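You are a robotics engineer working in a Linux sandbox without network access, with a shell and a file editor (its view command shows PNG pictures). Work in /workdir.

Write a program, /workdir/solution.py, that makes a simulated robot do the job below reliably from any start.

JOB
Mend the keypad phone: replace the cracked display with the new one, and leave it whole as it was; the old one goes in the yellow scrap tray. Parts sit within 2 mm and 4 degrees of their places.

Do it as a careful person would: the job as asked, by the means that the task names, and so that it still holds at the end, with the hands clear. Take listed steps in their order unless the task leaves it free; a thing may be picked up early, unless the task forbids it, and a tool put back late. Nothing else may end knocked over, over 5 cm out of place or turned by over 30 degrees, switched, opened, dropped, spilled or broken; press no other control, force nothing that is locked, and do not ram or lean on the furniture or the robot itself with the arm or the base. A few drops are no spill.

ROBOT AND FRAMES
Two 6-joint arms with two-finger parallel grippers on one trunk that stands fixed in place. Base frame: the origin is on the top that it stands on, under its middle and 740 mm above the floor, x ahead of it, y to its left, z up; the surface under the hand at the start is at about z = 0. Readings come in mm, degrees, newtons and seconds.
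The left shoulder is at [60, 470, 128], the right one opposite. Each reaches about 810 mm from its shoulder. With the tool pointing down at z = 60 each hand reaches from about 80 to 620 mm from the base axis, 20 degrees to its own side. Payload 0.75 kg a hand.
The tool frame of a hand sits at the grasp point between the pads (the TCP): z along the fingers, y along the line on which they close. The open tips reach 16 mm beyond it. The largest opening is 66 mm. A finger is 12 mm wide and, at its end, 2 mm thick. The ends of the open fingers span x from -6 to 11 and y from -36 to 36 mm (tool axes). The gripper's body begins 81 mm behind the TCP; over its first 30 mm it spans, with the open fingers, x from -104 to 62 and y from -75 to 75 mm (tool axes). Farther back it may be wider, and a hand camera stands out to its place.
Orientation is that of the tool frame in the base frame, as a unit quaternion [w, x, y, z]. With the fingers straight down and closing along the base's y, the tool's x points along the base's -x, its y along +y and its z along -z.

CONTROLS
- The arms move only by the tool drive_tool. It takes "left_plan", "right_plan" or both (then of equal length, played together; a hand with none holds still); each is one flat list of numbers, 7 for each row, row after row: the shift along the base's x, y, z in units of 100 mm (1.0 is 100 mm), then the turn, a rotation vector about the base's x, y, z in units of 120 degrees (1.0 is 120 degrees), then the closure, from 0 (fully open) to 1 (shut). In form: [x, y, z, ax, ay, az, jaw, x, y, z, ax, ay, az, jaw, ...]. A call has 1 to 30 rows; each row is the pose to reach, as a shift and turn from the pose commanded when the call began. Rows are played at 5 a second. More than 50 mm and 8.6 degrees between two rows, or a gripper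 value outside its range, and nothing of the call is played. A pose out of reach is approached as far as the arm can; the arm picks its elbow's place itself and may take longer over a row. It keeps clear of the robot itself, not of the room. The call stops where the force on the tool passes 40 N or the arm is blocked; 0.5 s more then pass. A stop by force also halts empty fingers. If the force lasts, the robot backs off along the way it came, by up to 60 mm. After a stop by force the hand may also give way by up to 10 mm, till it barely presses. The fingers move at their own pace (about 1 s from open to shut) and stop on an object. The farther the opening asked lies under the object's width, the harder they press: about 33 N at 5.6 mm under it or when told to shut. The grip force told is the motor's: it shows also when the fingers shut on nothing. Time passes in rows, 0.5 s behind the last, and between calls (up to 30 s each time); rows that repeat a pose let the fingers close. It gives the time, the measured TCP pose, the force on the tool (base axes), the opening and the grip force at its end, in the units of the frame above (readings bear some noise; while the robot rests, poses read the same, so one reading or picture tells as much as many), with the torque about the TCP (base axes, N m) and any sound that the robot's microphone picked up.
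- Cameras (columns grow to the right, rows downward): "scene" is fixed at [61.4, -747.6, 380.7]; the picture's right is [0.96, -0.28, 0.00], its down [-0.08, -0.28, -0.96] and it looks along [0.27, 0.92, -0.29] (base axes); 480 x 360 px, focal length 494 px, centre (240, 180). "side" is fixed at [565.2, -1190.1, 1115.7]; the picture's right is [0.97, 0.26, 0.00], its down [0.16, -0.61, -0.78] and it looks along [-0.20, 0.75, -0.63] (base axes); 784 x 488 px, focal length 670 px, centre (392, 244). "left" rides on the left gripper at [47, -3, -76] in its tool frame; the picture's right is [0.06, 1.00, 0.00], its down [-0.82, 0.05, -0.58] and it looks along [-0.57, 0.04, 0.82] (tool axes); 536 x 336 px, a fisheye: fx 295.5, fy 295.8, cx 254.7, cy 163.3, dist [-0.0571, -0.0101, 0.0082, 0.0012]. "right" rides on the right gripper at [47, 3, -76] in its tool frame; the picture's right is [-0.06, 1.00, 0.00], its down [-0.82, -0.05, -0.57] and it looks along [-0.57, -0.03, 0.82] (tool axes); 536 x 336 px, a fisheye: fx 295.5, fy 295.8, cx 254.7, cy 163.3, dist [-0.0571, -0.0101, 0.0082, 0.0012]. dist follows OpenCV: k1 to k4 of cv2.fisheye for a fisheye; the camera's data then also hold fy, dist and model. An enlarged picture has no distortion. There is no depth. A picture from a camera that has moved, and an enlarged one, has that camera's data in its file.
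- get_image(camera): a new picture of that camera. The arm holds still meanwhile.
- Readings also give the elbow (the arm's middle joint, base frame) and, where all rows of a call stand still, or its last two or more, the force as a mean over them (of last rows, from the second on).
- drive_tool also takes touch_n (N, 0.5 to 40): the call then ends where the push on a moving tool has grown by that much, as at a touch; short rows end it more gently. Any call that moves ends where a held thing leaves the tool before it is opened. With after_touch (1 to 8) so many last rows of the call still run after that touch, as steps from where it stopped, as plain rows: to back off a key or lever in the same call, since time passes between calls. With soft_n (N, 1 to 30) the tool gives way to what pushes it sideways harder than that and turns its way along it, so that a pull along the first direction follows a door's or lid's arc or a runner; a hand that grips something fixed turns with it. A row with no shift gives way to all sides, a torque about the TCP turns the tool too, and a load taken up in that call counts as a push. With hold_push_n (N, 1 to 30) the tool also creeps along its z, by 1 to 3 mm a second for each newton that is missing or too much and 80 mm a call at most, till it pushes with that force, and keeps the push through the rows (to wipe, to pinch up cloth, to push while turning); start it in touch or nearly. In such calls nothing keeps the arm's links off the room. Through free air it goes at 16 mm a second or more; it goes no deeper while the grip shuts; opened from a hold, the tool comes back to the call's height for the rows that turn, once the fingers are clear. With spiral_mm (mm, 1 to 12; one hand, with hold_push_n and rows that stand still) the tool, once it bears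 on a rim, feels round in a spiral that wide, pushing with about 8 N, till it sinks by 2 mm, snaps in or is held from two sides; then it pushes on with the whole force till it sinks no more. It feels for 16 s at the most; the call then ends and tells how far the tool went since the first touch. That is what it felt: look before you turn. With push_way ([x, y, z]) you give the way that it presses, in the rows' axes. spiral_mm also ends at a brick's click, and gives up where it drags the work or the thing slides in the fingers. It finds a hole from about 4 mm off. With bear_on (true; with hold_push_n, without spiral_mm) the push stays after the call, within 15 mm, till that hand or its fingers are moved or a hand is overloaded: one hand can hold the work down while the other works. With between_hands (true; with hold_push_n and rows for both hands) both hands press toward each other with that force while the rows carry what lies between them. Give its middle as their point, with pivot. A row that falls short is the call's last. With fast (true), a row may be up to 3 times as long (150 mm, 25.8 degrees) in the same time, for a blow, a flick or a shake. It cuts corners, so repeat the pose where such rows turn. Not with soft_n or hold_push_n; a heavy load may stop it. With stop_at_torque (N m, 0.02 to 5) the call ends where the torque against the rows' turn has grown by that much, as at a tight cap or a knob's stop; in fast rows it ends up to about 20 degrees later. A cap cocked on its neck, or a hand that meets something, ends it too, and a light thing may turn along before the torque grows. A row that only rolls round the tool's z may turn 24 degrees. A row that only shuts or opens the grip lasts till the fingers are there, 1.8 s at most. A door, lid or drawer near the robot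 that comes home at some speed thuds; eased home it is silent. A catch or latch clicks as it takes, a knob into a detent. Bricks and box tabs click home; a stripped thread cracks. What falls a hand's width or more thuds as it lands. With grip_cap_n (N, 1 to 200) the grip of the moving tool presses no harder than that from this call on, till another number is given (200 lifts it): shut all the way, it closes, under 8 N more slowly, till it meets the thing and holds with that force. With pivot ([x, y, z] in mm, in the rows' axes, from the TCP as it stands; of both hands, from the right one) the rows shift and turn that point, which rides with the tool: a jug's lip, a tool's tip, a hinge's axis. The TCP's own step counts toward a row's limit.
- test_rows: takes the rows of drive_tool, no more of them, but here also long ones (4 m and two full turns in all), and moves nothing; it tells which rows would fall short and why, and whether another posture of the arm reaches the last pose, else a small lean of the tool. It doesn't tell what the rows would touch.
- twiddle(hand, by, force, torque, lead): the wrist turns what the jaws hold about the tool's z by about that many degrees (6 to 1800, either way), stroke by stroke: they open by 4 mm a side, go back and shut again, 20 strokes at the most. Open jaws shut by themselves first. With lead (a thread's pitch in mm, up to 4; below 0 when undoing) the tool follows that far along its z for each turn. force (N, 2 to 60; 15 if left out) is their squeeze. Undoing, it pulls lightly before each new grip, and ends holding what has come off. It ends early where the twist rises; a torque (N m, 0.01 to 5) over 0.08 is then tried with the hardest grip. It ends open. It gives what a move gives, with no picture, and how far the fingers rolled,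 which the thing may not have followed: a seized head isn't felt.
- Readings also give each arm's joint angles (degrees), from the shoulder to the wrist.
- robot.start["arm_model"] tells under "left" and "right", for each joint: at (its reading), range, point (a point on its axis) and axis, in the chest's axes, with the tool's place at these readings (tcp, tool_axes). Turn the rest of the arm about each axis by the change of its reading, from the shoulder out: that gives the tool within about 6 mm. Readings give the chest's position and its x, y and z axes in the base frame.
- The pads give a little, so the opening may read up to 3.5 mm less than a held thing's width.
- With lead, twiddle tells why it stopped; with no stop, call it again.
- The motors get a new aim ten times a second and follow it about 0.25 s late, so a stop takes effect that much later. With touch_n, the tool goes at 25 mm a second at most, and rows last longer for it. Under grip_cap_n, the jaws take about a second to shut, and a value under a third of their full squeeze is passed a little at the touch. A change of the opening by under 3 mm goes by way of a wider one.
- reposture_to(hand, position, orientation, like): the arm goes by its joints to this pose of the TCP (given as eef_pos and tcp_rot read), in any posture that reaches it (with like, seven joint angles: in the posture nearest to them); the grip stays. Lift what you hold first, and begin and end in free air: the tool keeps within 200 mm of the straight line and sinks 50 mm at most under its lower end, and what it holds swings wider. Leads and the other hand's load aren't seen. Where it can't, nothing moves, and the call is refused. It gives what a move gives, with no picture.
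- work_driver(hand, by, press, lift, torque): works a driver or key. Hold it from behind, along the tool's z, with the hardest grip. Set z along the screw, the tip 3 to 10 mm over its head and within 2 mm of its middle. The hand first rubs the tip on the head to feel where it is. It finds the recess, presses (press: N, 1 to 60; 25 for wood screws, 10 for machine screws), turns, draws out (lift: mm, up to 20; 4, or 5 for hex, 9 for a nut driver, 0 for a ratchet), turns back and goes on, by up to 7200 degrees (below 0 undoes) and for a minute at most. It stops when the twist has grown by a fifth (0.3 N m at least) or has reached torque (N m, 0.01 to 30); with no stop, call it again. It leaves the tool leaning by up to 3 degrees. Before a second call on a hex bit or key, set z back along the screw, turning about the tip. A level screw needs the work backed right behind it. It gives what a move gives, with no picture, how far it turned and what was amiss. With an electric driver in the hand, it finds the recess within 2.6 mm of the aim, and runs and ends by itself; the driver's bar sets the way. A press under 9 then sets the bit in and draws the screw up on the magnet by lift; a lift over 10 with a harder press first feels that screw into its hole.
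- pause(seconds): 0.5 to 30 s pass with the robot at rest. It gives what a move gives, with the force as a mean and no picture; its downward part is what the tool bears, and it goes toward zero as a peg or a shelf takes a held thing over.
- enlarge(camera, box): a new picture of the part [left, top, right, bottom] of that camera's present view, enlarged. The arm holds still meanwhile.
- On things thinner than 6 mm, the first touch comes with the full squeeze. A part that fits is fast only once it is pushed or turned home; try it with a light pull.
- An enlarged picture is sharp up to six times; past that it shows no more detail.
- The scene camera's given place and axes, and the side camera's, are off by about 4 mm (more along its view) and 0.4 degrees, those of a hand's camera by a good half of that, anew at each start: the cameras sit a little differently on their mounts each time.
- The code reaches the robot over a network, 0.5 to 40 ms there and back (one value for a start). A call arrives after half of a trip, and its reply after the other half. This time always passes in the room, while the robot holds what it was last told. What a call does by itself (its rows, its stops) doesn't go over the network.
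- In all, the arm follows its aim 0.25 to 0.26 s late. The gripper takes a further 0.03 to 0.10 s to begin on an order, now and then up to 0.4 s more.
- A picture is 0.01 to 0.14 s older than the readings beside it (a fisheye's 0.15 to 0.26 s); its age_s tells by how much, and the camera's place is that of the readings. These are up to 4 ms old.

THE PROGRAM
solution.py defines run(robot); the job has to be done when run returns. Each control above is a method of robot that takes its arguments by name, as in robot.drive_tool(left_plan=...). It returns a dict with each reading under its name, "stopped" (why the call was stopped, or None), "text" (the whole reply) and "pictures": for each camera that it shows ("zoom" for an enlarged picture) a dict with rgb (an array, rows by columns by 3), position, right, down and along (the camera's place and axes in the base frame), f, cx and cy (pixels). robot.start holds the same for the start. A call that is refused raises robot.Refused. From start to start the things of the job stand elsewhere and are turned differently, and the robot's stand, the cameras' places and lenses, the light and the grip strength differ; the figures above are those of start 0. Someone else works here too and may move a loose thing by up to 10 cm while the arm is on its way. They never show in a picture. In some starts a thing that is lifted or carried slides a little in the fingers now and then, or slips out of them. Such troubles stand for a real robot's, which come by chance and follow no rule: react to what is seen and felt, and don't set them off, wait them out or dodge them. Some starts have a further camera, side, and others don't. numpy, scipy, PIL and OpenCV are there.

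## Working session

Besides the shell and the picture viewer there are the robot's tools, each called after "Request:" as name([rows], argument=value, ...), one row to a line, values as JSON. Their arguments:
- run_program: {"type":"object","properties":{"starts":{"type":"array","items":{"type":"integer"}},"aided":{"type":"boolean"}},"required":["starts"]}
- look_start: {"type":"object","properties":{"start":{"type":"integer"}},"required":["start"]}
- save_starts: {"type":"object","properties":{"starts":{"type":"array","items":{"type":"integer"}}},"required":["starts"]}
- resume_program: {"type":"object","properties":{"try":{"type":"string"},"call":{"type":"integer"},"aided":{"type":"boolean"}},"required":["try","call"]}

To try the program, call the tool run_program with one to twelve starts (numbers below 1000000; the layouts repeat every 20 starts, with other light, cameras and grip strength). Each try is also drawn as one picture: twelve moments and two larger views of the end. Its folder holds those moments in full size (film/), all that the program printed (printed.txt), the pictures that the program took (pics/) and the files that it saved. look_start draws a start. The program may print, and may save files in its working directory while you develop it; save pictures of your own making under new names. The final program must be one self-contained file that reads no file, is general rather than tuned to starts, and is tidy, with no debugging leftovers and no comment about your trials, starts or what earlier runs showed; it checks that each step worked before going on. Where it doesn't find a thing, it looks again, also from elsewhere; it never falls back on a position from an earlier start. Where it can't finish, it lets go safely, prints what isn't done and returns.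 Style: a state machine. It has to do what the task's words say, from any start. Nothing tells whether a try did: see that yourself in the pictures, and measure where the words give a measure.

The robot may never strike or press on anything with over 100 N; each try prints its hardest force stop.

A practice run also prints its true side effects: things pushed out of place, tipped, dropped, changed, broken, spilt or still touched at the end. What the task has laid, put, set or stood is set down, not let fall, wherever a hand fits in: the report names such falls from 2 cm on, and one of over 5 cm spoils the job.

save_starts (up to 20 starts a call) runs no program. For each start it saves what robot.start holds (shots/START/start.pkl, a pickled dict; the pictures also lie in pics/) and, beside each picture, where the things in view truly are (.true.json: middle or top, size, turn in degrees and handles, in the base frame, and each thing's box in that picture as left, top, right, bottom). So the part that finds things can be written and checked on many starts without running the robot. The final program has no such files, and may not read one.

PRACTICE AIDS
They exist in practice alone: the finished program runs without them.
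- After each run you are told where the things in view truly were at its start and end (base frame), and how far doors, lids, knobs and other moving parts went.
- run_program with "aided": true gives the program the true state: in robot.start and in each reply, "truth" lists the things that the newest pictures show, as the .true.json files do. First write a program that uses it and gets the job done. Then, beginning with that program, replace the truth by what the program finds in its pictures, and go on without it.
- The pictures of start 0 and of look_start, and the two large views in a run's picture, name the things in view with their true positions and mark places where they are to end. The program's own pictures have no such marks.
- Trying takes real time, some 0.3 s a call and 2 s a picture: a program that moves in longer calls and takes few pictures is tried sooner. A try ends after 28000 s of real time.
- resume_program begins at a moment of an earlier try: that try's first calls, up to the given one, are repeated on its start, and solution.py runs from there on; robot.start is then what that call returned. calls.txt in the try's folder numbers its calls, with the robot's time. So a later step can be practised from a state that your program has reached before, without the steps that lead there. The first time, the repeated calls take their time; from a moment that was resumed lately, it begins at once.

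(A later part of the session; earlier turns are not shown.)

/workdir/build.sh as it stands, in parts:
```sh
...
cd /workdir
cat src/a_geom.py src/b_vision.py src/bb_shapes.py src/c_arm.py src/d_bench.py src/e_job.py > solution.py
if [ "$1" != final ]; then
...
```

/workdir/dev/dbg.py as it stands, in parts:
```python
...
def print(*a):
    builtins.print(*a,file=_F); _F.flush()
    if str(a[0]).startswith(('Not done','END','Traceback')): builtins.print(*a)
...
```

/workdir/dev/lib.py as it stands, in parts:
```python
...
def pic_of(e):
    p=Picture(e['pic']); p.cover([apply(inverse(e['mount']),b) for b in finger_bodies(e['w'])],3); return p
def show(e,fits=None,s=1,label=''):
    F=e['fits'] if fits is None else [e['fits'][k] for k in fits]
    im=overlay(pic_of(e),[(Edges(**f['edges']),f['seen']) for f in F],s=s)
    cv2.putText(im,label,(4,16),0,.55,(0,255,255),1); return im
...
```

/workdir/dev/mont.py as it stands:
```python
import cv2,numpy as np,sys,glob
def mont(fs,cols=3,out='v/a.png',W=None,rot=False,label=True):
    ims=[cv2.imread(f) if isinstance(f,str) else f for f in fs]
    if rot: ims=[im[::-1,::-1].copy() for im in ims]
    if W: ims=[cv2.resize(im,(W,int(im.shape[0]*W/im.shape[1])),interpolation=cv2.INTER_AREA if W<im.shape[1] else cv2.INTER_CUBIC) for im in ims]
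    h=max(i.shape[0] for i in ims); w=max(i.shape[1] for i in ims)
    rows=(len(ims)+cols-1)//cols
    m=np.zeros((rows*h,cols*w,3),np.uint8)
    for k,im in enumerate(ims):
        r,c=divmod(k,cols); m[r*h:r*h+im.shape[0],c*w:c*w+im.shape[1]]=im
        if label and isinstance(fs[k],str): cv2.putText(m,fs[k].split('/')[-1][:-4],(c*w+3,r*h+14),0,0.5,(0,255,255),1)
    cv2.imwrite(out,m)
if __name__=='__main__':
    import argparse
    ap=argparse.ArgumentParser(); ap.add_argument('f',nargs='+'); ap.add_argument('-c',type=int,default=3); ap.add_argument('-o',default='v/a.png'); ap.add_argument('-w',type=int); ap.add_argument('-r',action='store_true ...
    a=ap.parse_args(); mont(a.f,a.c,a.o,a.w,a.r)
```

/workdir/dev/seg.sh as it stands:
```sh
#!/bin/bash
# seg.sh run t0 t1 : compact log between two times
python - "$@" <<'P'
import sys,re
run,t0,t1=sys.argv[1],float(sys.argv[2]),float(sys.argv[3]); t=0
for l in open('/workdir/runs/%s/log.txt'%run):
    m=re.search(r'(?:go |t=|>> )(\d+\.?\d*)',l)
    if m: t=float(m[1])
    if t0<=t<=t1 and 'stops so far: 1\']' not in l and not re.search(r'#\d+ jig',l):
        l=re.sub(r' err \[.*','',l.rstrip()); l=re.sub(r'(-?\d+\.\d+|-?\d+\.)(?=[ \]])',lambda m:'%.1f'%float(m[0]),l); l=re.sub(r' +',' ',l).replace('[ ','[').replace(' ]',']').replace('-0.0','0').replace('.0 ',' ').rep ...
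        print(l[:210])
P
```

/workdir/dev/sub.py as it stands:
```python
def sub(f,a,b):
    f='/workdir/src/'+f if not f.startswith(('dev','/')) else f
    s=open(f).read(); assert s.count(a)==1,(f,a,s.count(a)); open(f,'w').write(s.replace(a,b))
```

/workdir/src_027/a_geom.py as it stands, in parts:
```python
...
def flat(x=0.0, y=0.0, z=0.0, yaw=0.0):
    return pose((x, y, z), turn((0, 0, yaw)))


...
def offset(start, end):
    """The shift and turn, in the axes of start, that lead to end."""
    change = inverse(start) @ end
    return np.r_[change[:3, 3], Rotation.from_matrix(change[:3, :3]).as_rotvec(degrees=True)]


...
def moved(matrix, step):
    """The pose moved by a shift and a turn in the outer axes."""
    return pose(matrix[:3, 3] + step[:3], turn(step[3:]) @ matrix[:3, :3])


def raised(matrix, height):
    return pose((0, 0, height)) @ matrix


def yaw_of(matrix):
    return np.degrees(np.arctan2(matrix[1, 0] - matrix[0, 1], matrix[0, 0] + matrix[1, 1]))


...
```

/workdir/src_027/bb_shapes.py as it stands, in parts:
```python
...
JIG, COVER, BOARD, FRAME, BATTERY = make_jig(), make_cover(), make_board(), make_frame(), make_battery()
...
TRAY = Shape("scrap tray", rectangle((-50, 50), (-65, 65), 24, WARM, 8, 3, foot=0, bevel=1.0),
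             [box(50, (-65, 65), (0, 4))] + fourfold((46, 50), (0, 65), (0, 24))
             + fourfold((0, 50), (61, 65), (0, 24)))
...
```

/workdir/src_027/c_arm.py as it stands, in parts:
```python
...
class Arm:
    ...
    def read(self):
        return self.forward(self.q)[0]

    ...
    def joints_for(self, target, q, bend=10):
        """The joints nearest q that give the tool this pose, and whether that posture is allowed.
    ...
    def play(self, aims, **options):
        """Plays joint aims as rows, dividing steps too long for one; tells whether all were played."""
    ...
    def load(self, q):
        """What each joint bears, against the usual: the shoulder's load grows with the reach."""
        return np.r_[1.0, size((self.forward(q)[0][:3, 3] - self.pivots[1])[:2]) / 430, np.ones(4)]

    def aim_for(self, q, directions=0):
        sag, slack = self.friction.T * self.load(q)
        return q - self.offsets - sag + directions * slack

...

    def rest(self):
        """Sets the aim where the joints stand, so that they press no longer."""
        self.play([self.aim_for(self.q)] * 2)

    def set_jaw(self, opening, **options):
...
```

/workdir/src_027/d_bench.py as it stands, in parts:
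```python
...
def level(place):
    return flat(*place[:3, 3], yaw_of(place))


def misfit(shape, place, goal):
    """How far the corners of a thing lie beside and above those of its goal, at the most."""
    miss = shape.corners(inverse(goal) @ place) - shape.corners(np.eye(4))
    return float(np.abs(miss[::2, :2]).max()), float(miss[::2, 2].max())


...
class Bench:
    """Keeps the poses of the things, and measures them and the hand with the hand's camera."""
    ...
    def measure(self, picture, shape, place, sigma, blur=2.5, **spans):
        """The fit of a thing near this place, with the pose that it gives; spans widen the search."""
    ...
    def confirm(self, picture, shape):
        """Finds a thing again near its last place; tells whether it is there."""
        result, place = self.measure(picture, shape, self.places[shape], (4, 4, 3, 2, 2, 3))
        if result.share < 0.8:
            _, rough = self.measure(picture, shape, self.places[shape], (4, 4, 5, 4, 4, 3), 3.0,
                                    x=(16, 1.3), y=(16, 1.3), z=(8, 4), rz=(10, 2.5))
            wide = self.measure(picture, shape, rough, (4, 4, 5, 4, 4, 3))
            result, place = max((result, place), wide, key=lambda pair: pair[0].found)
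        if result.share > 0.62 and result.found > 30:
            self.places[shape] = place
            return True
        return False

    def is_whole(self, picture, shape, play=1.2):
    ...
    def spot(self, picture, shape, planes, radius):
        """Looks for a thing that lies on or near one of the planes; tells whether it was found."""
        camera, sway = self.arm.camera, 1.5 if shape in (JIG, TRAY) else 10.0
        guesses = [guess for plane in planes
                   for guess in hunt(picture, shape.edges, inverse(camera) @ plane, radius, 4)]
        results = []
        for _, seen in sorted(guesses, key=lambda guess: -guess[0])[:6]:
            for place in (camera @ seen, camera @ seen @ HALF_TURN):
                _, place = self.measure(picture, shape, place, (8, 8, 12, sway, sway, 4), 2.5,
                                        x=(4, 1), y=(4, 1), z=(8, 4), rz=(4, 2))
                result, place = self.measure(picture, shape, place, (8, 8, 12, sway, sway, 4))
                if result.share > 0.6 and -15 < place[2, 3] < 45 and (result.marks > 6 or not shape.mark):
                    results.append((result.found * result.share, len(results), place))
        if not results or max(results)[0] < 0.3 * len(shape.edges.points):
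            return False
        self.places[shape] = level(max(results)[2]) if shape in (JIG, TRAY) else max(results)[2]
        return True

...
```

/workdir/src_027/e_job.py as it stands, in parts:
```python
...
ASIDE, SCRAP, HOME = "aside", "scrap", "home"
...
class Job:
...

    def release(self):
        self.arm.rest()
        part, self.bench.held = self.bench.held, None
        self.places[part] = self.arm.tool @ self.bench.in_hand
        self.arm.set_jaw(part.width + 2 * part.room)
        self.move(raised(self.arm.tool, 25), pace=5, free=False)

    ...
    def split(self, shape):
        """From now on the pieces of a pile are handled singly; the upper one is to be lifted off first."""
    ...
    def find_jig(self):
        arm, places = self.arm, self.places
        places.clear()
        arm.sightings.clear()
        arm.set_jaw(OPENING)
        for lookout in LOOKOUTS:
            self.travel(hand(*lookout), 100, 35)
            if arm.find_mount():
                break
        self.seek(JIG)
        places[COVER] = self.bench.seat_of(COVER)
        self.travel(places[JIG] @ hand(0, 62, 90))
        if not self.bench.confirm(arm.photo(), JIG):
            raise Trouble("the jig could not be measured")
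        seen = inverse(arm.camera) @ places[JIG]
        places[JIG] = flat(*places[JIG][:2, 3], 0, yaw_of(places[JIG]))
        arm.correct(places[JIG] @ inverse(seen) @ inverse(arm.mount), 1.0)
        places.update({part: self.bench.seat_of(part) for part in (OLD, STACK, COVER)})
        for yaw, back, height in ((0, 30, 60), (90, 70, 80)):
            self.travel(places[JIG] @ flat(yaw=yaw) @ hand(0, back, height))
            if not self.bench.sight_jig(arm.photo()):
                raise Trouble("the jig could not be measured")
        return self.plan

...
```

View /workdir/v/a.png

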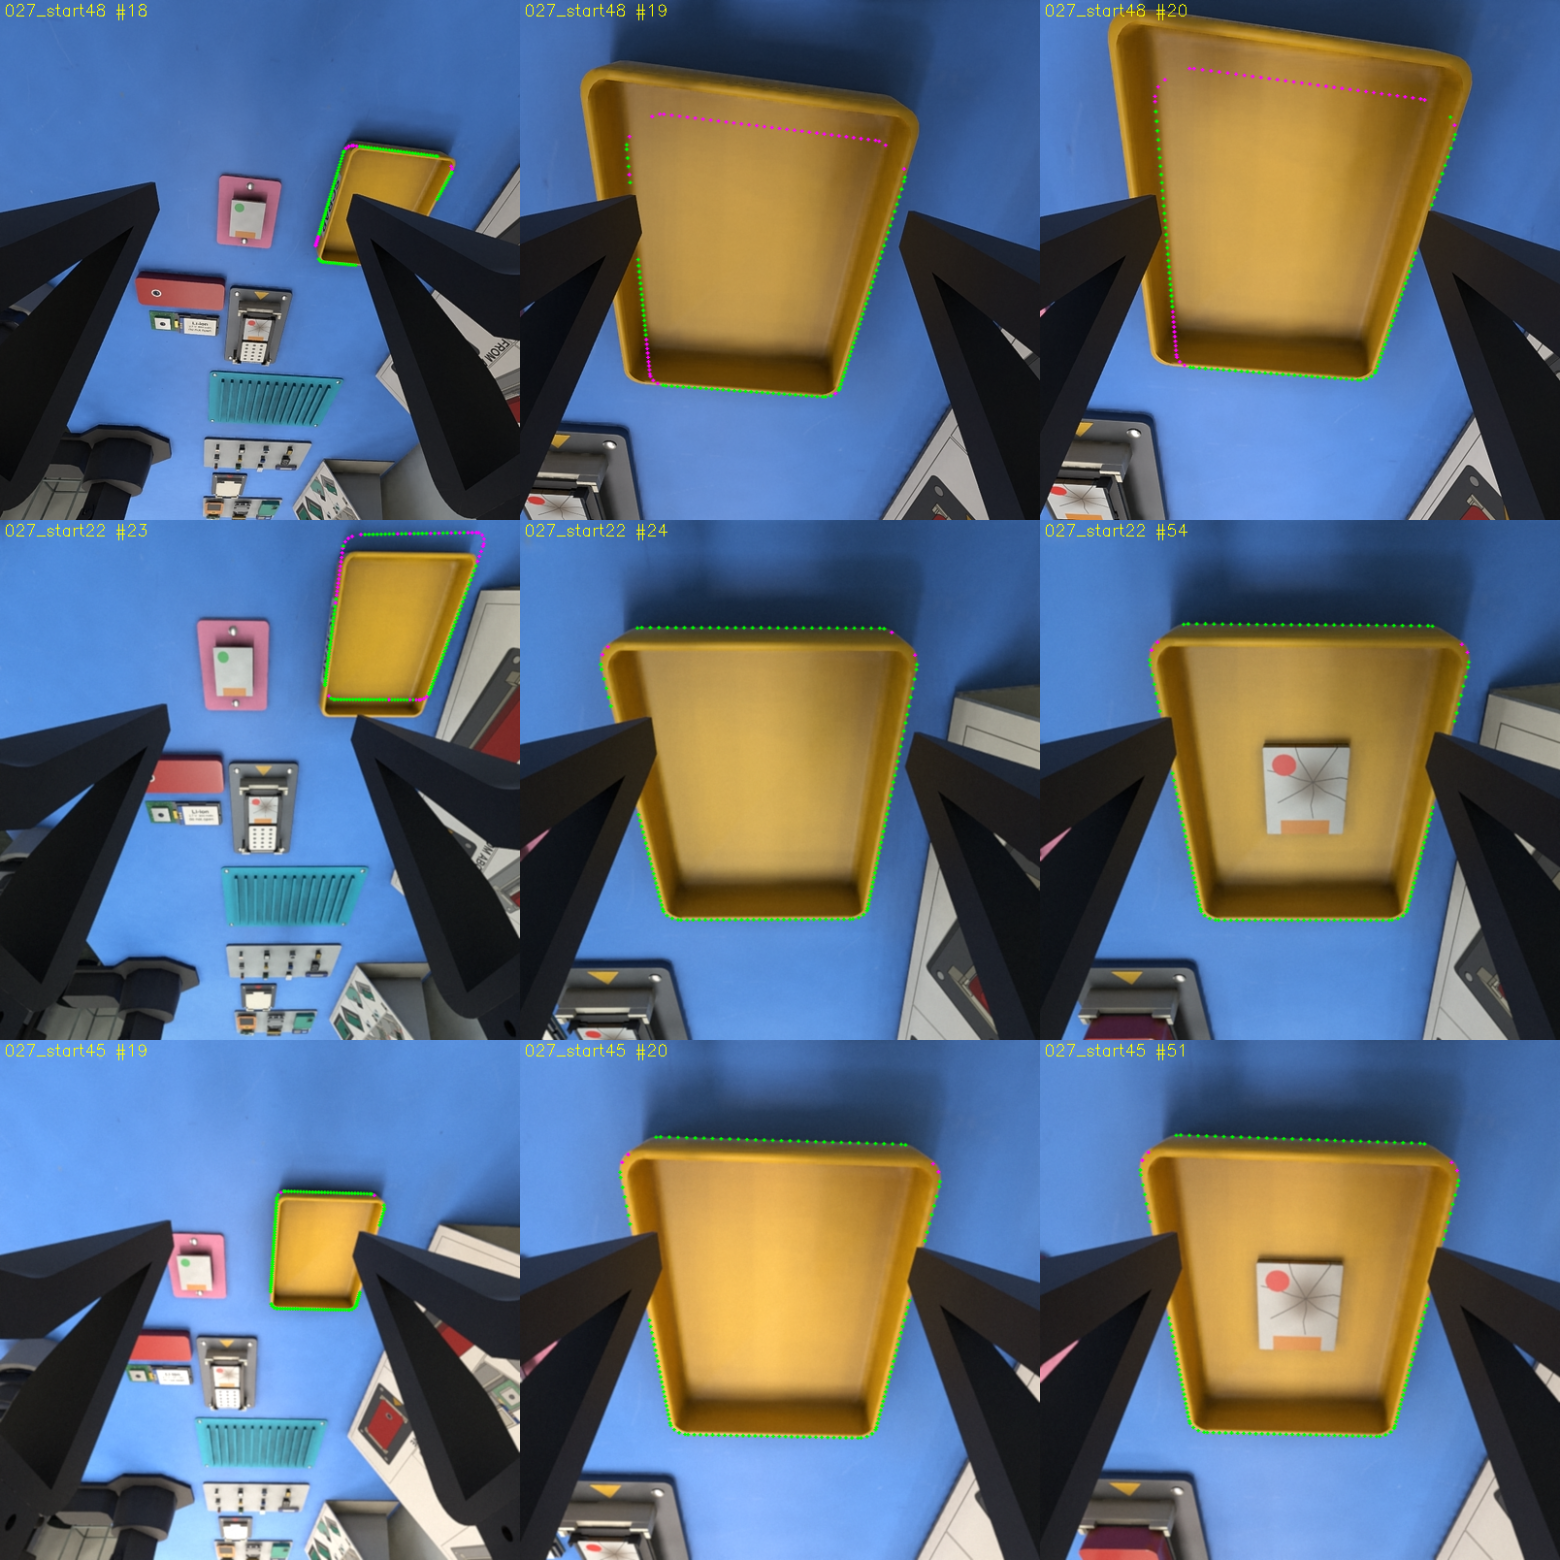

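```bash
cd /workdir && grep -n "jig\|^[A-Z]" runs/027_start22/log.txt | awk -F: '$1<135' | grep -v "n0 s\|s0\.[0-5]" | cut -c1-130; dev/seg.sh 027_start22 196 252 | sed 's/T:.*scrap tray/T: tray/' | cut -c1-150
```

```text
1:MAKE_ROOM  t=0 err [0. 0. 0. 0. 0. 0.]
2:FIND_JIG  t=3 err [0. 0. 0. 0. 0. 0.]
5:      #1 jig* n225 s0.84 at [333.43  72.65  11.38  -1.18  -2.43   3.12]
6:      #1 jig n222 s0.83 at [333.45  72.58  11.32  -1.24  -2.67   3.11]
9:      #1 jig* n225 s0.84 at [333.44  72.59  11.33  -1.19  -2.44   3.12]
10:      #1 jig n222 s0.83 at [333.45  72.58  11.32  -1.24  -2.67   3.11]
17:      #1 jig* n219 s0.82 at [ 333.32   74.01   11.55    3.57   -0.97 -176.8 ]
18:      #1 jig n224 s0.84 at [ 333.35   73.64   11.62    3.99   -1.54 -176.83]
19:      #1 jig* n224 s0.84 at [333.43  72.68  11.4   -1.17  -2.44   3.12]
20:      #1 jig n222 s0.83 at [333.45  72.58  11.32  -1.24  -2.67   3.11]
26:Setback: the jig could not be measured
27:RECOVER  t=25 err [0. 0. 0. 0. 0. 0.]
28:FIND_JIG  t=25 err [0. 0. 0. 0. 0. 0.]
32:      #4 jig* n216 s0.81 at [333.81  72.47  11.76  -0.94  -2.14   3.25]
33:      #4 jig n220 s0.82 at [333.84  72.25  11.68  -1.13  -2.55   3.21]
36:      #4 jig* n211 s0.79 at [333.79  72.64  11.79  -0.78  -1.92   3.28]
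37:      #4 jig n218 s0.82 at [333.84  72.27  11.69  -1.12  -2.51   3.22]
44:      #4 jig* n219 s0.82 at [ 333.74   73.29   11.94    3.74   -1.43 -176.73]
45:      #4 jig n222 s0.83 at [ 333.77   73.03   11.95    4.2    -1.82 -176.76]
46:      #4 jig* n216 s0.81 at [333.81  72.5   11.78  -0.93  -2.13   3.25]
47:      #4 jig n220 s0.82 at [333.84  72.25  11.68  -1.13  -2.55   3.21]
53:Setback: the jig could not be measured
54:RECOVER  t=54 err [0. 0. 0. 0. 0. 0.]
55:FIND_JIG  t=54 err [0. 0. 0. 0. 0. 0.]
59:      #7 jig* n225 s0.84 at [333.58  72.16  12.14  -1.14  -2.4    3.15]
60:      #7 jig n226 s0.85 at [333.59  72.07  12.1   -1.23  -2.68   3.14]
64:      #7 jig n225 s0.84 at [333.57  72.37  12.2   -0.95  -2.44   3.16]
71:      #7 jig* n226 s0.85 at [ 333.5    72.85   12.45    4.     -1.99 -176.84]
73:      #7 jig* n225 s0.84 at [333.58  72.2   12.17  -1.13  -2.4    3.15]
74:      #7 jig n226 s0.85 at [333.59  72.07  12.1   -1.22  -2.67   3.14]
77:      #8 jig* n224 s0.99 at [-15.09  -4.5   -9.8   -2.5   -2.74  -0.15]
78:      #8 jig n138 s0.92 at [-15.18  -4.58 -10.1   -2.5   -2.52  -0.21]
80:      #9 jig* n189 s0.93 at [-2.18  1.41 -0.24 -0.39  0.08  0.02]
82:      #10 jig* n84 s0.99 at [ 0.09  1.78  0.27  0.72 -0.31  0.  ]
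83:PLAN  t=87 err [ -2.12 -28.4    0.98  -0.4    0.25  -0.02]
84:FIND_GOAL battery cover aside t=87 err [ -2.12 -28.4    0.98  -0.4    0.25  -0.02]
86:FIND_PART battery cover aside t=93 err [ -2.12 -28.4    0.98  -0.4    0.25  -0.02]
88:      #12 jig* n219 s0.98 at [ 0.18 -0.8   0.33 -0.66  0.18  0.  ]
91:PICK battery cover aside t=96 err [ -2.41 -28.81   1.04   0.21   0.07  -0.01]
94:      #13 jig* n112 s0.96 at [ 0.24  0.02 -0.09 -0.14  0.01  0.07]
100:      #14 jig* n66 s1.00 at [-0.16 -0.57 -0.02  0.1  -0.17  0.05]
102:LAY battery cover aside t=108 err [ -1.25 -28.14   0.91   0.14   0.18  -0.1 ]
110:CHECK battery cover aside t=128 err [ -1.25 -28.14   0.91   0.14   0.18  -0.1 ]
115:PLAN battery cover aside t=134 err [ -1.25 -28.14   0.91   0.14   0.18  -0.1 ]
116:FIND_GOAL board with frame and battery aside t=134 err [ -1.25 -28.14   0.91   0.14   0.18  -0.1 ]
118:FIND_PART board with frame and battery aside t=140 err [ -1.25 -28.14   0.91   0.14   0.18  -0.1 ]
120:      #18 jig* n249 s0.98 at [-0.23  0.64 -0.05  0.15  0.23  0.02]
124:PICK board with frame and battery aside t=143 err [ -1.33 -28.54   0.92   0.    -0.04  -0.11]
127:      #19 jig* n133 s0.96 at [ 0.23 -0.1  -0.05 -0.14 -0.05 -0.1 ]
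133:      #20 jig* n74 s0.94 at [ 0.14  0.01  0.01  0.05 -0.01  0.04]
 go 196.2 [110.6 259.6 58] miss [0.7 1.2 1 -0.4 -0.1 -0.4] F [-3.2 0.5 -0.2] w 65.8
 #24 scrap tra n134 s1 at [104.1 211.8 0.9 -0.2 0.1 -0.1]
FIND_PART cracked display scrap t=196
 go 200 [0 30 58] miss [0.3 0.2 -0.5 0.1 -0.2 -0.1] F [-1.5 4 -0.1] w 65.8
 #25 cracked d n161 s1 at [0 25.9 22.1 0.1 -0.1 0]
 T: new display [283, 270, 14] y0 t0; circuit board [208, 78, 3] y90 t0; block battery [227, 78, 5] y90 t0; battery frame [225, 78, 3] y90 t0; battery
PICK cracked display scrap t=200
 go 203.7 [0 25.9 32.9] miss [0.1 0 0.4 0.1 -0.1 0.1] F [0.4 0.2 0.7] w 43.7
 #26 cracked d n161 s1 at [0 25.9 22.2 0.1 -0.3 0]
 go 206.3 [0 25.9 20] miss [-0.5 -0.2 2.5 0 0.2 -0.3] F [-2.2 2.4 9.3] w 43.5
 go 208 [0 25.9 17] miss [-0.4 -0.4 5.3 -0.1 0.1 0.1] F [-2.6 2.3 12.7] w 43.2
 go 211.7 [0.1 25.2 36.1] miss [-0.7 0.1 -1 -0.1 0.1 -0.2] F [0.4 0.1 -2] w 34.0
 #27 cracked d n137 s1 at [-0.6 26.2 35.1 0.2 -0.2 0]
 T: new display [283, 270, 14] y0 t0; circuit board [208, 78, 3] y90 t0; block battery [227, 78, 5] y90 t0; battery frame [225, 78, 3] y90 t0; battery
LAY cracked display scrap t=212
 go 213.2 [-0.6 25.1 36] miss [0.1 0.1 0.1 0 0.3 0] F [1.4 -2.2 -0.7] w 34.0
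 go 217.3 [104 210.8 36] miss [-0.4 -0.5 0.4 -0.3 0.1 -0.3] F [-2.8 0.6 0.1] w 34.0
 #28 cracked d n134 s1 at [103.6 211.1 36.2 -0.7 0 -0.3]
 go 219.5 [104 210.9 16.1] miss [-1.6 0.6 -1.4 0.2 0.6 -0.1] F [-1.7 0.7 0.4] w 34.0
 go 221.7 [104 210.9 2.1] miss [0.6 -0.2 2.5 0 0.1 0.1] F [-1.1 0.7 6.2] w 34.0
 go 223.4 [104 210.9 -0.9] miss [0.9 -0.5 5.3 -0.2 0 0.1] F [-2 2.4 12.8] w 34.0
 go 228.4 [105.2 209.7 29.8] miss [0.2 -0.2 -0.4 0.1 0.2 0.3] F [0.6 0.3 -1.2] w 44.2
CHECK cracked display scrap t=228
 go 232.3 [106.2 209 58] miss [0.1 -0.5 -1.2 0 0.2 0] F [0.6 -0.7 -1.7] w 66.0
 go 234 [105 215.1 58] miss [0.1 -0.5 -0.2 -0.1 0.1 0.1] F [2.8 -2.8 -0.9] w 66.0
 #29 cracked d n0 s0 at [106.7 210.5 4.9 0.2 -0.4 0.5]
 #29 cracked d* n161 s1 at [109.4 210.3 4.3 -0.4 0 0.3]
 #29 cracked d n161 s1 at [109.4 210.3 4.3 -0.4 0 0.3]
 T: tray [423, 294, 12] y0 t0
FINISH cracked display scrap t=234
PLAN cracked display scrap t=234
FIND_GOAL new display home t=234
FIND_PART new display home t=237
 go 240.8 [104.8 215.1 100] miss [0 -0.3 -0.9 0.1 0.1 -0.1] F [0.5 -0.7 -1.7] w 66.0
 go 243.6 [-7.2 224 190] miss [1.4 1.1 -0.2 -0.1 -0.1 0.1] F [1.4 -1.7 0.1] w 66.0
 #30 new displ* n161 s1 at [-30.3 187.2 11.8 -1.4 -0.7 0.1]
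 #30 new displ n161 s1 at [-30.3 187.2 11.8 -1.4 -0.7 0.1]
 #30 new displ* n0 s0 at [-30.3 187.3 11.8 0.7 -1.9 -179.9]
 #30 new displ n0 s0 at [-30.3 187.3 11.9 0.8 -1.9 -179.9]
 #30 new displ* n161 s1 at [-30.3 187.2 11.8 -1.4 -0.7 0.1]
 #30 new displ n161 s1 at [-30.3 187.2 11.8 -1.4 -0.7 0.1]
 #30 new displ* n0 s0 at [-30.3 187.3 11.8 0.7 -1.9 -179.9]
 #30 new displ n0 s0 at [-30.3 187.3 11.9 0.8 -1.9 -179.9]
 #30 new displ* n0 s0 at [101.9 214.8 20.9 -1.1 7.3 -0.4]
 #30 new displ n0 s0 at [109 210.5 5.2 -0.1 0.8 0.1]
 #30 new displ* n0 s0 at [109.3 210.4 4.6 -0.6 -0.5 -179.8]
 #30 new displ n0 s0 at [109.4 210.3 4.2 -0.4 -0.9 -180]
 #30 new displ* n0 s0 at [109.1 210.5 5 0 0.7 0.2]
 #30 new displ n0 s0 at [109.2 210.4 4.7 -0.3 0.6 0.1]
 #30 new displ* n0 s0 at [109.4 210.3 4.3 -0.4 -0.8 -179.9]
 #30 new displ n0 s0 at [109.5 210.3 4.2 -0.4 -1 -180]
 #30 new displ* n0 s0 at [-80.5 4.9 12.7 1.4 3 -91]
 #30 new displ n0 s0 at [-80.2 6 13.8 1.8 3 -91]
 #30 new displ* n0 s0 at [-80.5 4.9 12.8 3.1 -1.4 88.9]
 #30 new displ n0 s0 at [-80.2 6 13.8 3 -1.8 89]
 #30 new displ* n0 s0 at [-80.2 6 13.9 1.8 3 -90.9]
 #30 new displ n0 s0 at [-80.2 6.1 13.9 1.8 3 -90.9]
 #30 new displ* n0 s0 at [-80.2 6.1 14 2.9 -1.9 89.2]
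 #30 new displ n0 s0 at [-80.2 6.1 14 3 -1.8 89]
 go 249.7 [-30.3 191.2 58] miss [0.3 -0.7 0.4 -0.3 -0.2 0] F [1.1 0.4 0.6] w 66.0
 #31 new displ n161 s1 at [-30.2 189.1 11.5 -0.3 -0.1 0.1]
 T: tray [423, 294, 12] y0 t0
PICK new display home t=250
```

```bash
cd /workdir && dev/seg.sh 027_start22 340 385 | sed 's/T:.*battery cover/T: cover/' | cut -c1-150; echo; dev/seg.sh 027_start41 90 130 | sed 's/T:.*circuit board/T: board/' | cut -c1-150
```

```text
 go 340.4 [-103.3 71.5 19.1] miss [0.7 -0.5 -0.1 0.1 -0.1 -0.1] F [0.9 -0.4 -2.2] w 46.7
 #45 battery c n127 s1 at [-102.4 71 18.9 0.1 -1.2 90.6]
 T: cover [210, 150, 27] y91 t0; scrap tray [423, 294, 12] y0 t0
FIT_IN battery cover home t=340
 go 342.6 [-102.7 71 41] miss [0.6 -0.9 -0.3 -0.1 -0.1 0.1] F [-1.9 0.1 -1.5] w 46.7
 go 350.1 [0 0.3 41] miss [1 -0.3 -0.1 -0.2 -0.1 0.1] F [-1.5 3.2 0] w 46.7
 go 351.8 [0 0.3 35] miss [0.3 0.2 -0.1 -0.1 -0.1 0] F [-0.2 -1.2 0.9] w 46.7
 #46 battery c n127 s1 at [0.4 0.1 34.9 -0.2 0 0]
 go 354.3 [0 0.3 25.5] miss [0.5 -0.8 3 -0.2 0.1 0.1] F [-0.4 0.8 6.1] w 46.7
 #47 battery c n127 s1 at [0.4 -0.8 28.5 0 0.2 0.1]
 go 356.1 [-0.3 0.9 25.1] miss [0.5 -1.5 3.2 -0.1 -0.2 0] F [0.7 -1.6 6] w 46.7
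 #48 battery c n127 s1 at [0.2 -0.9 28.4 0.2 -0.2 0]
 go 357.9 [-0.4 1.5 24.8] miss [0.3 -2.1 2.4 -0.2 -0.3 -0.2] F [2.2 -4.3 5.6] w 46.7
 #49 battery c n128 s1 at [0 -0.8 27.3 1.5 -0.4 -0.2]
 go 359.8 [-0.3 2 23.7] miss [0.2 -1.9 3.1 -0.3 -0.1 -0.2] F [1 -1.6 4.8] w 46.7
 #50 battery c n128 s1 at [-0.2 -0.1 26.9 1.5 -0.2 -0.1]
 go 361.6 [-0.2 2.2 23.2] miss [0.1 -1.3 0.5 -0.4 -0.1 -0.1] F [0.3 -1.1 2.5] w 46.7
 #51 battery c n128 s1 at [-0.1 0.8 23.8 1.5 -0.2 0]
PUSH battery cover home t=362
 >> 363.4 ['heard: snap']
 go 363.4 [-0.1 0.8 17.9] miss [0.2 -0.3 4.2 -0.2 -0.1 0.2] F [-0.8 1.9 8.1] w 46.7
 >> 364.4 ['heard: pop']
 go 368.3 [0.8 0.7 47.5] miss [-0.1 -0.2 -0.1 -0.2 -0.2 -0.1] F [0.8 -1.1 -1.9] w 61.9
CHECK battery cover home t=368
 go 371.1 [0.4 0.7 58] miss [-0.4 0.6 -0.9 0 0 0] F [-0.4 0.6 -1.8] w 65.8
 go 373.3 [0 38.4 68.3] miss [-0.2 -0.2 -0.1 0 -0.1 -0.2] F [2.4 -3.6 -0.7] w 65.8
 #52 battery c n175 s1 at [0 -0.1 21.9 0 0.1 0]
 T: cover [313, 80, 29] y0 t0; scrap tray [423, 294, 12] y0 t0
FINISH battery cover home t=373
PRESS battery cover home t=373
 go 380.9 [0 0 58] miss [-0.1 0.4 0 0.1 0.2 0.1] F [-1.2 3.6 -0.4] w 0.0
 go 382.6 [0 0 46] miss [0 0.4 0.3 -0.1 0.2 0.1] F [-0.4 -0.4 0.9] w 0.0
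 >> 384.9 ['heard: snap']
 go 384.9 [0 0 31] miss [0.4 -0.1 4.4 -0.1 0 0.3] F [-1.5 2.7 12.7] w 0.0

PICK board with frame and battery aside t=90
 go 93.8 [0 -12.4 58] miss [-1.7 0.2 -1.3 0 0.1 0.2] F [-2.1 4.5 -0.6] w 54.9
 go 95.7 [0 -12.4 36.6] miss [-0.7 -0.7 0.4 -0.4 0 0.3] F [-0.6 -1.1 0.7] w 54.9
 #14 board wit n211 s0.9 at [0 0 26 -0.2 -0.1 0]
 go 98.2 [0 -12 24.7] miss [-0.6 -0.6 -0.9 -0.2 -0.2 0.1] F [-0.5 0.7 1.6] w 54.9
 T: board [0, 0, 29] y0 t0; block battery [0, -19, 31] y0 t0; battery frame [0, -17, 30] y0 t0; battery cover [-104, 70, 7] y90 t0; scrap tray [105, 2
Setback: the fingers did not close on the board with frame and battery
RECOVER board with frame and battery aside t=100
 go 101.1 [0.1 -11.2 17.2] miss [0 -0.3 2.8 0 0 0.1] F [-1.9 6.2 7.4] w 46.8
 go 102.8 [0 -11.2 13.2] miss [0 -0.3 6.7 0 0 0.1] F [-2.3 6.6 9] w 46.8
 go 107.8 [0.3 -12.3 58] miss [0.5 -1.5 0.4 -0.2 0 -0.1] F [1.4 -3 -1.1] w 54.9
PLAN board with frame and battery aside t=108
FIND_GOAL board with frame and battery aside t=108
 go 112.9 [-45 135 190] miss [0.1 -1.7 0.8 0 -0.1 -0.2] F [1.4 -4.5 1] w 65.8
FIND_PART board with frame and battery aside t=113
 go 116.4 [0 32 65.6] miss [-0.4 0.1 -0.3 0.3 0.1 -0.1] F [-2.5 4.4 -0.2] w 65.8
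 #16 board wit n288 s1 at [0 -0.3 25.6 -0.3 0 0]
 whole board wit True
 T: board [0, 0, 29] y0 t0; block battery [0, -19, 31] y0 t0; battery frame [0, -17, 30] y0 t0; battery cover [-104, 70, 7] y90 t0; scrap tray [105, 2
PICK board with frame and battery aside t=116
 go 120.3 [0 -12.3 58] miss [0.6 0.1 -1.5 -0.1 0.1 0.3] F [-1.8 6.4 -0.8] w 54.9
 go 122.2 [0 -12.3 36.8] miss [0.5 -1.2 0.5 0 -0.1 0.1] F [1.2 -0.6 1.3] w 54.9
 #17 board wit n213 s0.9 at [0 0 26 -0.2 -0.1 0]
 go 124.6 [0 -12 24.7] miss [-0.7 0 -3.7 0.1 0.1 0] F [1 -2.2 1.6] w 54.9
 go 126.9 [-0.7 -12 37.2] miss [0.1 -0.2 -0.1 0.3 0.2 -0.1] F [0.4 -2.6 -1] w 54.9
 #18 board wit n222 s0.9 at [0 0 26.1 -0.1 -0.1 0]
 go 129.1 [0 -12 26.8] miss [-0.3 -0.5 0.4 -0.2 0 0] F [0.6 -2.2 -0.3] w 54.9
```

```bash
cd /workdir && cat dev/sag.py | head -40; python - <<'E'
import numpy as np,glob,re
np.set_printoptions(precision=2,suppress=True,linewidth=200)
for d in sorted(glob.glob('runs/027_start*')):
    J=np.load(d+'/joints.npy'); 
    z=[];xy=[]
    prev=None
    for l in open(d+'/log.txt'):
        m=re.match(r'\s+go [\d.]+ \[(.*?)\] miss \[(.*?)\] F \[(.*?)\]',l)
        if m:
            t=np.array(m[1].split(),float); e=np.array(m[2].split(),float); F=np.array(m[3].split(),float)
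            if prev is not None and F[2]<2.5 and np.hypot(*(t-prev)[:2])<4 and t[2]<prev[2]-4: z.append(e[2]); xy.append(np.hypot(*e[:2]))
            prev=t
    print(d[-7:],'fric',J[-1,18:30],'down z %.1f±%.1f'%(np.mean(z),np.std(z)),'xy %.1f max %.1f'%(np.mean(xy),np.max(xy)),np.array(z)[:16].round(1))
E
```

```text
exec(open('/workdir/dev/lib.py').read())
import glob
S=pickle.load(open(sorted(glob.glob('shots/*/start.pkl'))[0],'rb'))
class R: start=S
arm=Arm(R,'left')
def frames(q):
    chain, axes, pivots, chains = np.eye(4), [], [], []
    for axis, pivot, spin in zip(arm.axes, arm.pivots, turn(arm.axes * (q - arm.zero)[:, None])):
        axes.append(chain[:3, :3] @ axis); pivots.append(apply(chain, pivot))
        chain = chain @ pose(pivot - spin @ pivot, spin); chains.append(chain)
    return np.array(axes),np.array(pivots),chain@arm.home
def feats(q):
    a,p,T=frames(q); out=[]
    for j in range(6):
        lev=lambda v: -np.cross(v,(0,0,1))@a[j]/100
        out.append([lev(T[:3,3]-p[j]),lev(100*T[:3,0]),lev(100*T[:3,1]),lev(100*T[:3,2]),lev(p[2]-p[j]) if j<2 else 0,lev(p[3]-p[j]) if j<3 else 0])
    return np.array(out)
D={}
for pat in sys.argv[1:]:
  for d in sorted(glob.glob('runs/%s_start*/joints.npy'%pat)):
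    J=np.load(d)
    if len(J)>20: D[d.split('/')[1]]=J[:150]
start22 fric [-0.04  0.99  0.66 -0.03 -0.1  -0.13  0.3   0.63  0.39  0.09  0.06  0.19] down z 0.3±0.7 xy 0.7 max 1.7 [ 0.   1.2  1.4  0.   0.6  0.2 -1.4  2.   0.8 -0.2  0.2 -0.   0.2 -0.   0.3]
start39 fric [ 0.06  0.88  0.76 -0.1  -0.03 -0.19  0.25  0.62  0.4   0.11  0.1   0.25] down z -0.4±1.5 xy 0.9 max 3.1 [-0.6  0.5  0.7 -1.  -2.5 -3.3  0.8 -0.5 -0.4  0.9  1.4  1.2 -4.   0.1 -1.4  0.5]
start41 fric [-0.08  1.12  0.14  0.08  0.15 -0.31  0.29  0.64  0.42  0.12  0.15  0.28] down z -0.0±1.1 xy 0.8 max 1.5 [-0.2  0.6  1.4  0.4 -0.9  0.5 -3.7  0.4  0.  -0.9  0.7  1.   0.9  0.6 -1.7  0.9]
start44 fric [ 0.09  0.85  0.81 -0.1  -0.23 -0.03  0.26  0.55  0.36  0.07  0.05  0.35] down z -0.3±1.0 xy 0.7 max 1.5 [-1.4 -2.8 -0.3 -0.8 -1.5 -1.2  0.5  0.3  0.2 -0.3  0.6  0.   0.5  0.7 -0.4  0.6]
start45 fric [-0.05  1.21  0.   -0.08  0.34 -0.25  0.36  0.63  0.37  0.07  0.07  0.33] down z 1.0±1.0 xy 0.9 max 1.7 [ 2.3  1.9  1.5  0.6  1.7  1.4  0.1  1.2  1.7  0.9  0.8  0.4  1.4 -0.9  1.2  2.3]
start48 fric [-0.02  1.13 -0.13  0.    0.58 -0.23  0.29  0.66  0.42  0.08  0.07  0.1 ] down z 0.1±1.0 xy 0.7 max 2.2 [ 4.1 -2.9  0.5  1.  -0.9 -1.4  0.   0.6  0.9 -0.5  0.4 -0.6 -0.7  0.7 -0.  -0.6]
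start50 fric [-0.09  0.99  0.28  0.24  0.25 -0.31  0.27  0.61  0.32  0.17  0.11  0.23] down z 0.3±1.0 xy 0.7 max 1.5 [-0.5 -0.4  1.  -2.2 -0.   0.8  1.7  0.6  1.4  1.4 -0.3  0.3  0.8  0.9  0.3 -0.9]
start52 fric [-0.04  1.01  0.43  0.03  0.17 -0.26  0.31  0.61  0.36  0.15  0.1   0.28] down z -0.2±1.3 xy 0.9 max 2.3 [-0.  -1.2  0.4 -0.9 -2.6 -2.5 -0.9  0.1  1.5  1.6  1.2  1.   0.4 -0.8 -1.1  1.1]
start54 fric [ 0.01  1.04  0.34 -0.08  0.19 -0.04  0.34  0.6   0.42  0.06  0.09  0.26] down z 0.3±0.9 xy 0.7 max 1.8 [-0.8 -0.5  0.5  0.3  1.1  0.4  1.1  1.2  0.1 -0.4 -0.4 -1.8  1.8  0.8 -0.2  1.7]
start57 fric [-0.02  0.99  0.54 -0.05  0.09 -0.17  0.31  0.62  0.46  0.04  0.16  0.32] down z -0.1±0.7 xy 0.6 max 1.3 [-0.8 -0.4  0.3 -0.5 -0.1  0.5  0.8 -0.9 -0.6 -0.2 -0.5  0.9  0.4  1.  -1.1 -0.5]
```

```bash
cd /workdir && python - <<'E'
exec(open('dev/lib.py').read())
L=load('027_start22')
mont([show(L[1],[0],1,'#1 right way'),show(L[1],[13],1,'#1 flipped'),show(L[2],[],1,'#2')],3,W=520)
E
```

```text
(no output)
```

View /workdir/v/a.png

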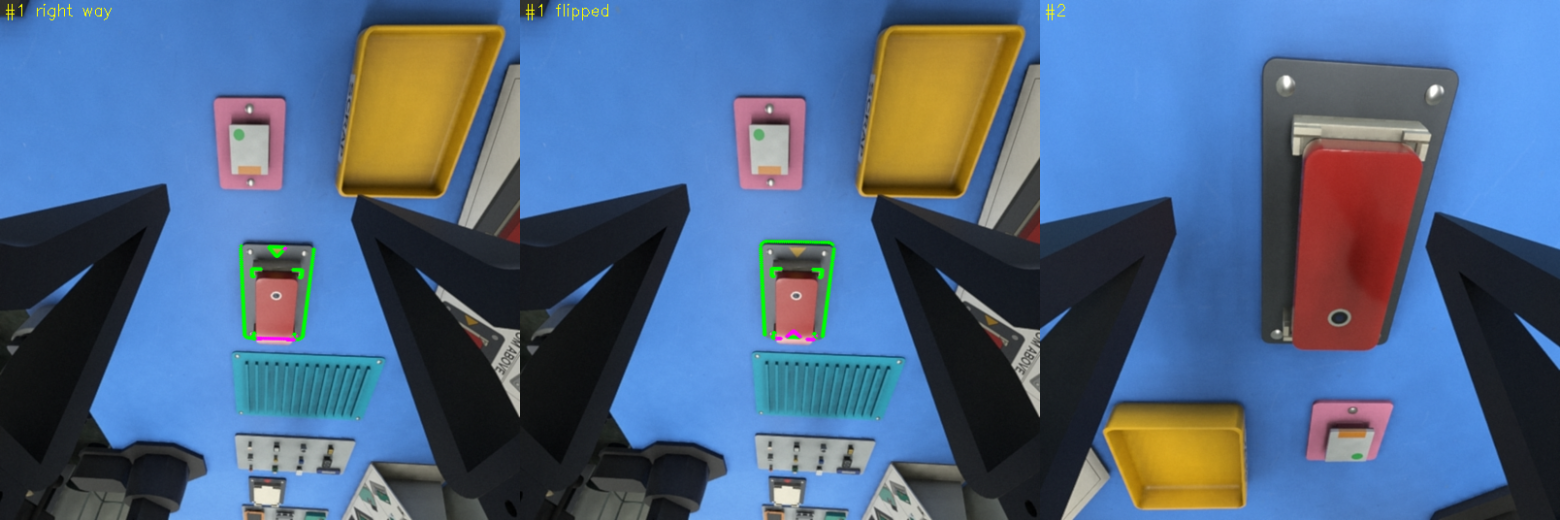

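```bash
cd /workdir && python - <<'E'
exec(open('dev/sub.py').read())
sub('d_bench.py','''        result, place = self.measure(picture, shape, self.places[shape], (4, 4, 3, 2, 2, 3))
        if result.share < 0.8:
            _, rough = self.measure(picture, shape, self.places[shape], (4, 4, 5, 4, 4, 3), 3.0,
                                    x=(16, 1.3), y=(16, 1.3), z=(8, 4), rz=(10, 2.5))
            wide = self.measure(picture, shape, rough, (4, 4, 5, 4, 4, 3))
            result, place = max((result, place), wide, key=lambda pair: pair[0].found)
        if result.share > 0.62 and result.found > 30:
            self.places[shape] = place
            return True
        return False
''','''        sigma, depth = ((4, 4, 0.7, 0.5, 0.5, 3), 0) if shape is TRAY else ((4, 4, 4, 3, 3, 3), 8)
        result, place = self.measure(picture, shape, self.places[shape], sigma)
        if result.share < 0.8:
            _, rough = self.measure(picture, shape, self.places[shape], sigma, 3.0,
                                    x=(20, 1.3), y=(20, 1.3), z=(depth, 4), rz=(10, 2.5))
            wide = self.measure(picture, shape, rough, sigma)
            result, place = max((result, place), wide, key=lambda pair: pair[0].found)
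        if result.share > (0.8 if shape is TRAY else 0.62) and result.found > 30:
            self.places[shape] = on_table(place) if shape is TRAY else place
            return True
        return False
''')
sub('d_bench.py','''        camera, sway = self.arm.camera, 1.5 if shape in (JIG, TRAY) else 10.0
''','''        camera, (depth, sway) = self.arm.camera, {TRAY: (0.5, 0.5), JIG: (8, 1.5)}.get(shape, (8, 10))
        sigma = (8, 8, 1.5 * depth, sway, sway, 4)
''')
sub('d_bench.py','''                _, place = self.measure(picture, shape, place, (8, 8, 12, sway, sway, 4), 2.5,
                                        x=(4, 1), y=(4, 1), z=(8, 4), rz=(4, 2))
                result, place = self.measure(picture, shape, place, (8, 8, 12, sway, sway, 4))
''','''                _, place = self.measure(picture, shape, place, sigma, x=(4, 1), y=(4, 1), z=(depth, 4), rz=(4, 2))
                result, place = self.measure(picture, shape, place, sigma)
''')
sub('d_bench.py','''(result.found * result.share, len(results), place))''','''(result.found * result.share + 3 * result.marks, len(results), place))''')
sub('d_bench.py','''        self.places[shape] = level(max(results)[2]) if shape in (JIG, TRAY) else max(results)[2]
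''','''        place = max(results)[2]
        self.places[shape] = on_table(place) if shape is TRAY else level(place) if shape is JIG else place
''')
sub('d_bench.py','''def misfit(''','''def on_table(place):
    return flat(*place[:2, 3], 0, yaw_of(place))


def misfit(''')
sub('e_job.py','''places[JIG] = flat(*places[JIG][:2, 3], 0, yaw_of(places[JIG]))''','''places[JIG] = on_table(places[JIG])''')
sub('c_arm.py','''    def rest(self):
        """Sets the aim where the joints stand, so that they press no longer."""
        self.play([self.aim_for(self.q)] * 2)
''','''    def ease(self, depth):
        """Eases the aim back to this depth under where the tool stands, so that it presses no more than that."""
        q, _ = self.joints_for(raised(self.read, -depth), self.q)
        self.play(np.linspace(self.aim, self.aim_for(q), 5)[1:])
''')
sub('e_job.py','''    def release(self):
        self.arm.rest()
''','''    def release(self):
        self.arm.ease(3.0 if self.purpose == HOME else 0.0)
''')
sub('e_job.py','''        arm.rest()
''','''        arm.ease(0.0)
''')
E
./build.sh 0; cat > /tmp/t.py <<'E'
exec(open('dev/lib.py').read())
import glob
class A: pass
for d in sorted(glob.glob('runs/027_start*')):
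    r=d.split('/')[1]; L=load(r)
    idx=[i for i,e in enumerate(L) if any(f['name']=='scrap tray' for f in e['fits'])][:2]
    a=A(); b=Bench(a); out=[]
    for n,i in enumerate(idx):
        e=L[i]; a.camera=moved(e['read'],e['error'])@e['mount']; J=e['places']['jig']; b.places[JIG]=J
        if n==0 or TRAY not in b.places: ok=b.spot(pic_of(e),TRAY,[flat(300,200,0)],169)
        else: ok=b.confirm(pic_of(e),TRAY)
        out.append((i,ok,offset(J,b.places[TRAY])[[0,1,5]] if ok else None))
    print(r,out)
E
python /tmp/t.py; ls runs | grep 021_; python dev/summ.py 021 2>/dev/null | grep -o "^021_start[0-9]*\|[a-z ]* left the fingers" | tr '\n' ' '
```

```text
1557 solution.py
027_start22 [(23, True, array([104.94, 212.46,  -0.07])), (24, True, array([104.07, 211.76,  -0.08]))]
027_start39 [(21, True, array([ 103.44,  210.15, -179.97])), (22, True, array([ 103.73,  214.56, -180.  ]))]
027_start41 [(23, True, array([105.92, 213.01,   0.17])), (24, True, array([104.64, 214.23,   0.05]))]
027_start44 [(18, True, array([103.1 , 214.02,   0.15])), (19, True, array([102.12, 214.79,   0.02]))]
027_start45 [(19, True, array([105.74, 211.48,   0.11])), (20, True, array([105.16, 213.29,   0.12]))]
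027_start48 [(18, False, None), (19, True, array([ 104.56,  214.3 , -179.98]))]
027_start50 [(18, True, array([ 104.31,  213.57, -179.82])), (19, True, array([ 103.36,  214.61, -179.99]))]
027_start52 [(19, True, array([103.08, 215.12,   0.17])), (20, True, array([103.34, 214.55,  -0.09]))]
027_start54 [(17, True, array([105.85, 214.85,   0.45])), (18, True, array([103.7 , 214.94,  -0.01]))]
027_start57 [(18, True, array([105.43, 212.13,   0.08])), (19, True, array([104.74, 214.08,   0.04]))]
021_start0
021_start1
021_start10
021_start12
021_start13
021_start15
021_start18
021_start3
021_start5
021_start7
021_start8
021_start9
021_start0 stack left the fingers 021_start1 stack left the fingers 021_start3 battery cover left the fingers 021_start5 021_start7 stack left the fingers 021_start8 stack left the fingers 021_start9 021_start10 021_start12 021_start13 021_start15 021_start18 
```

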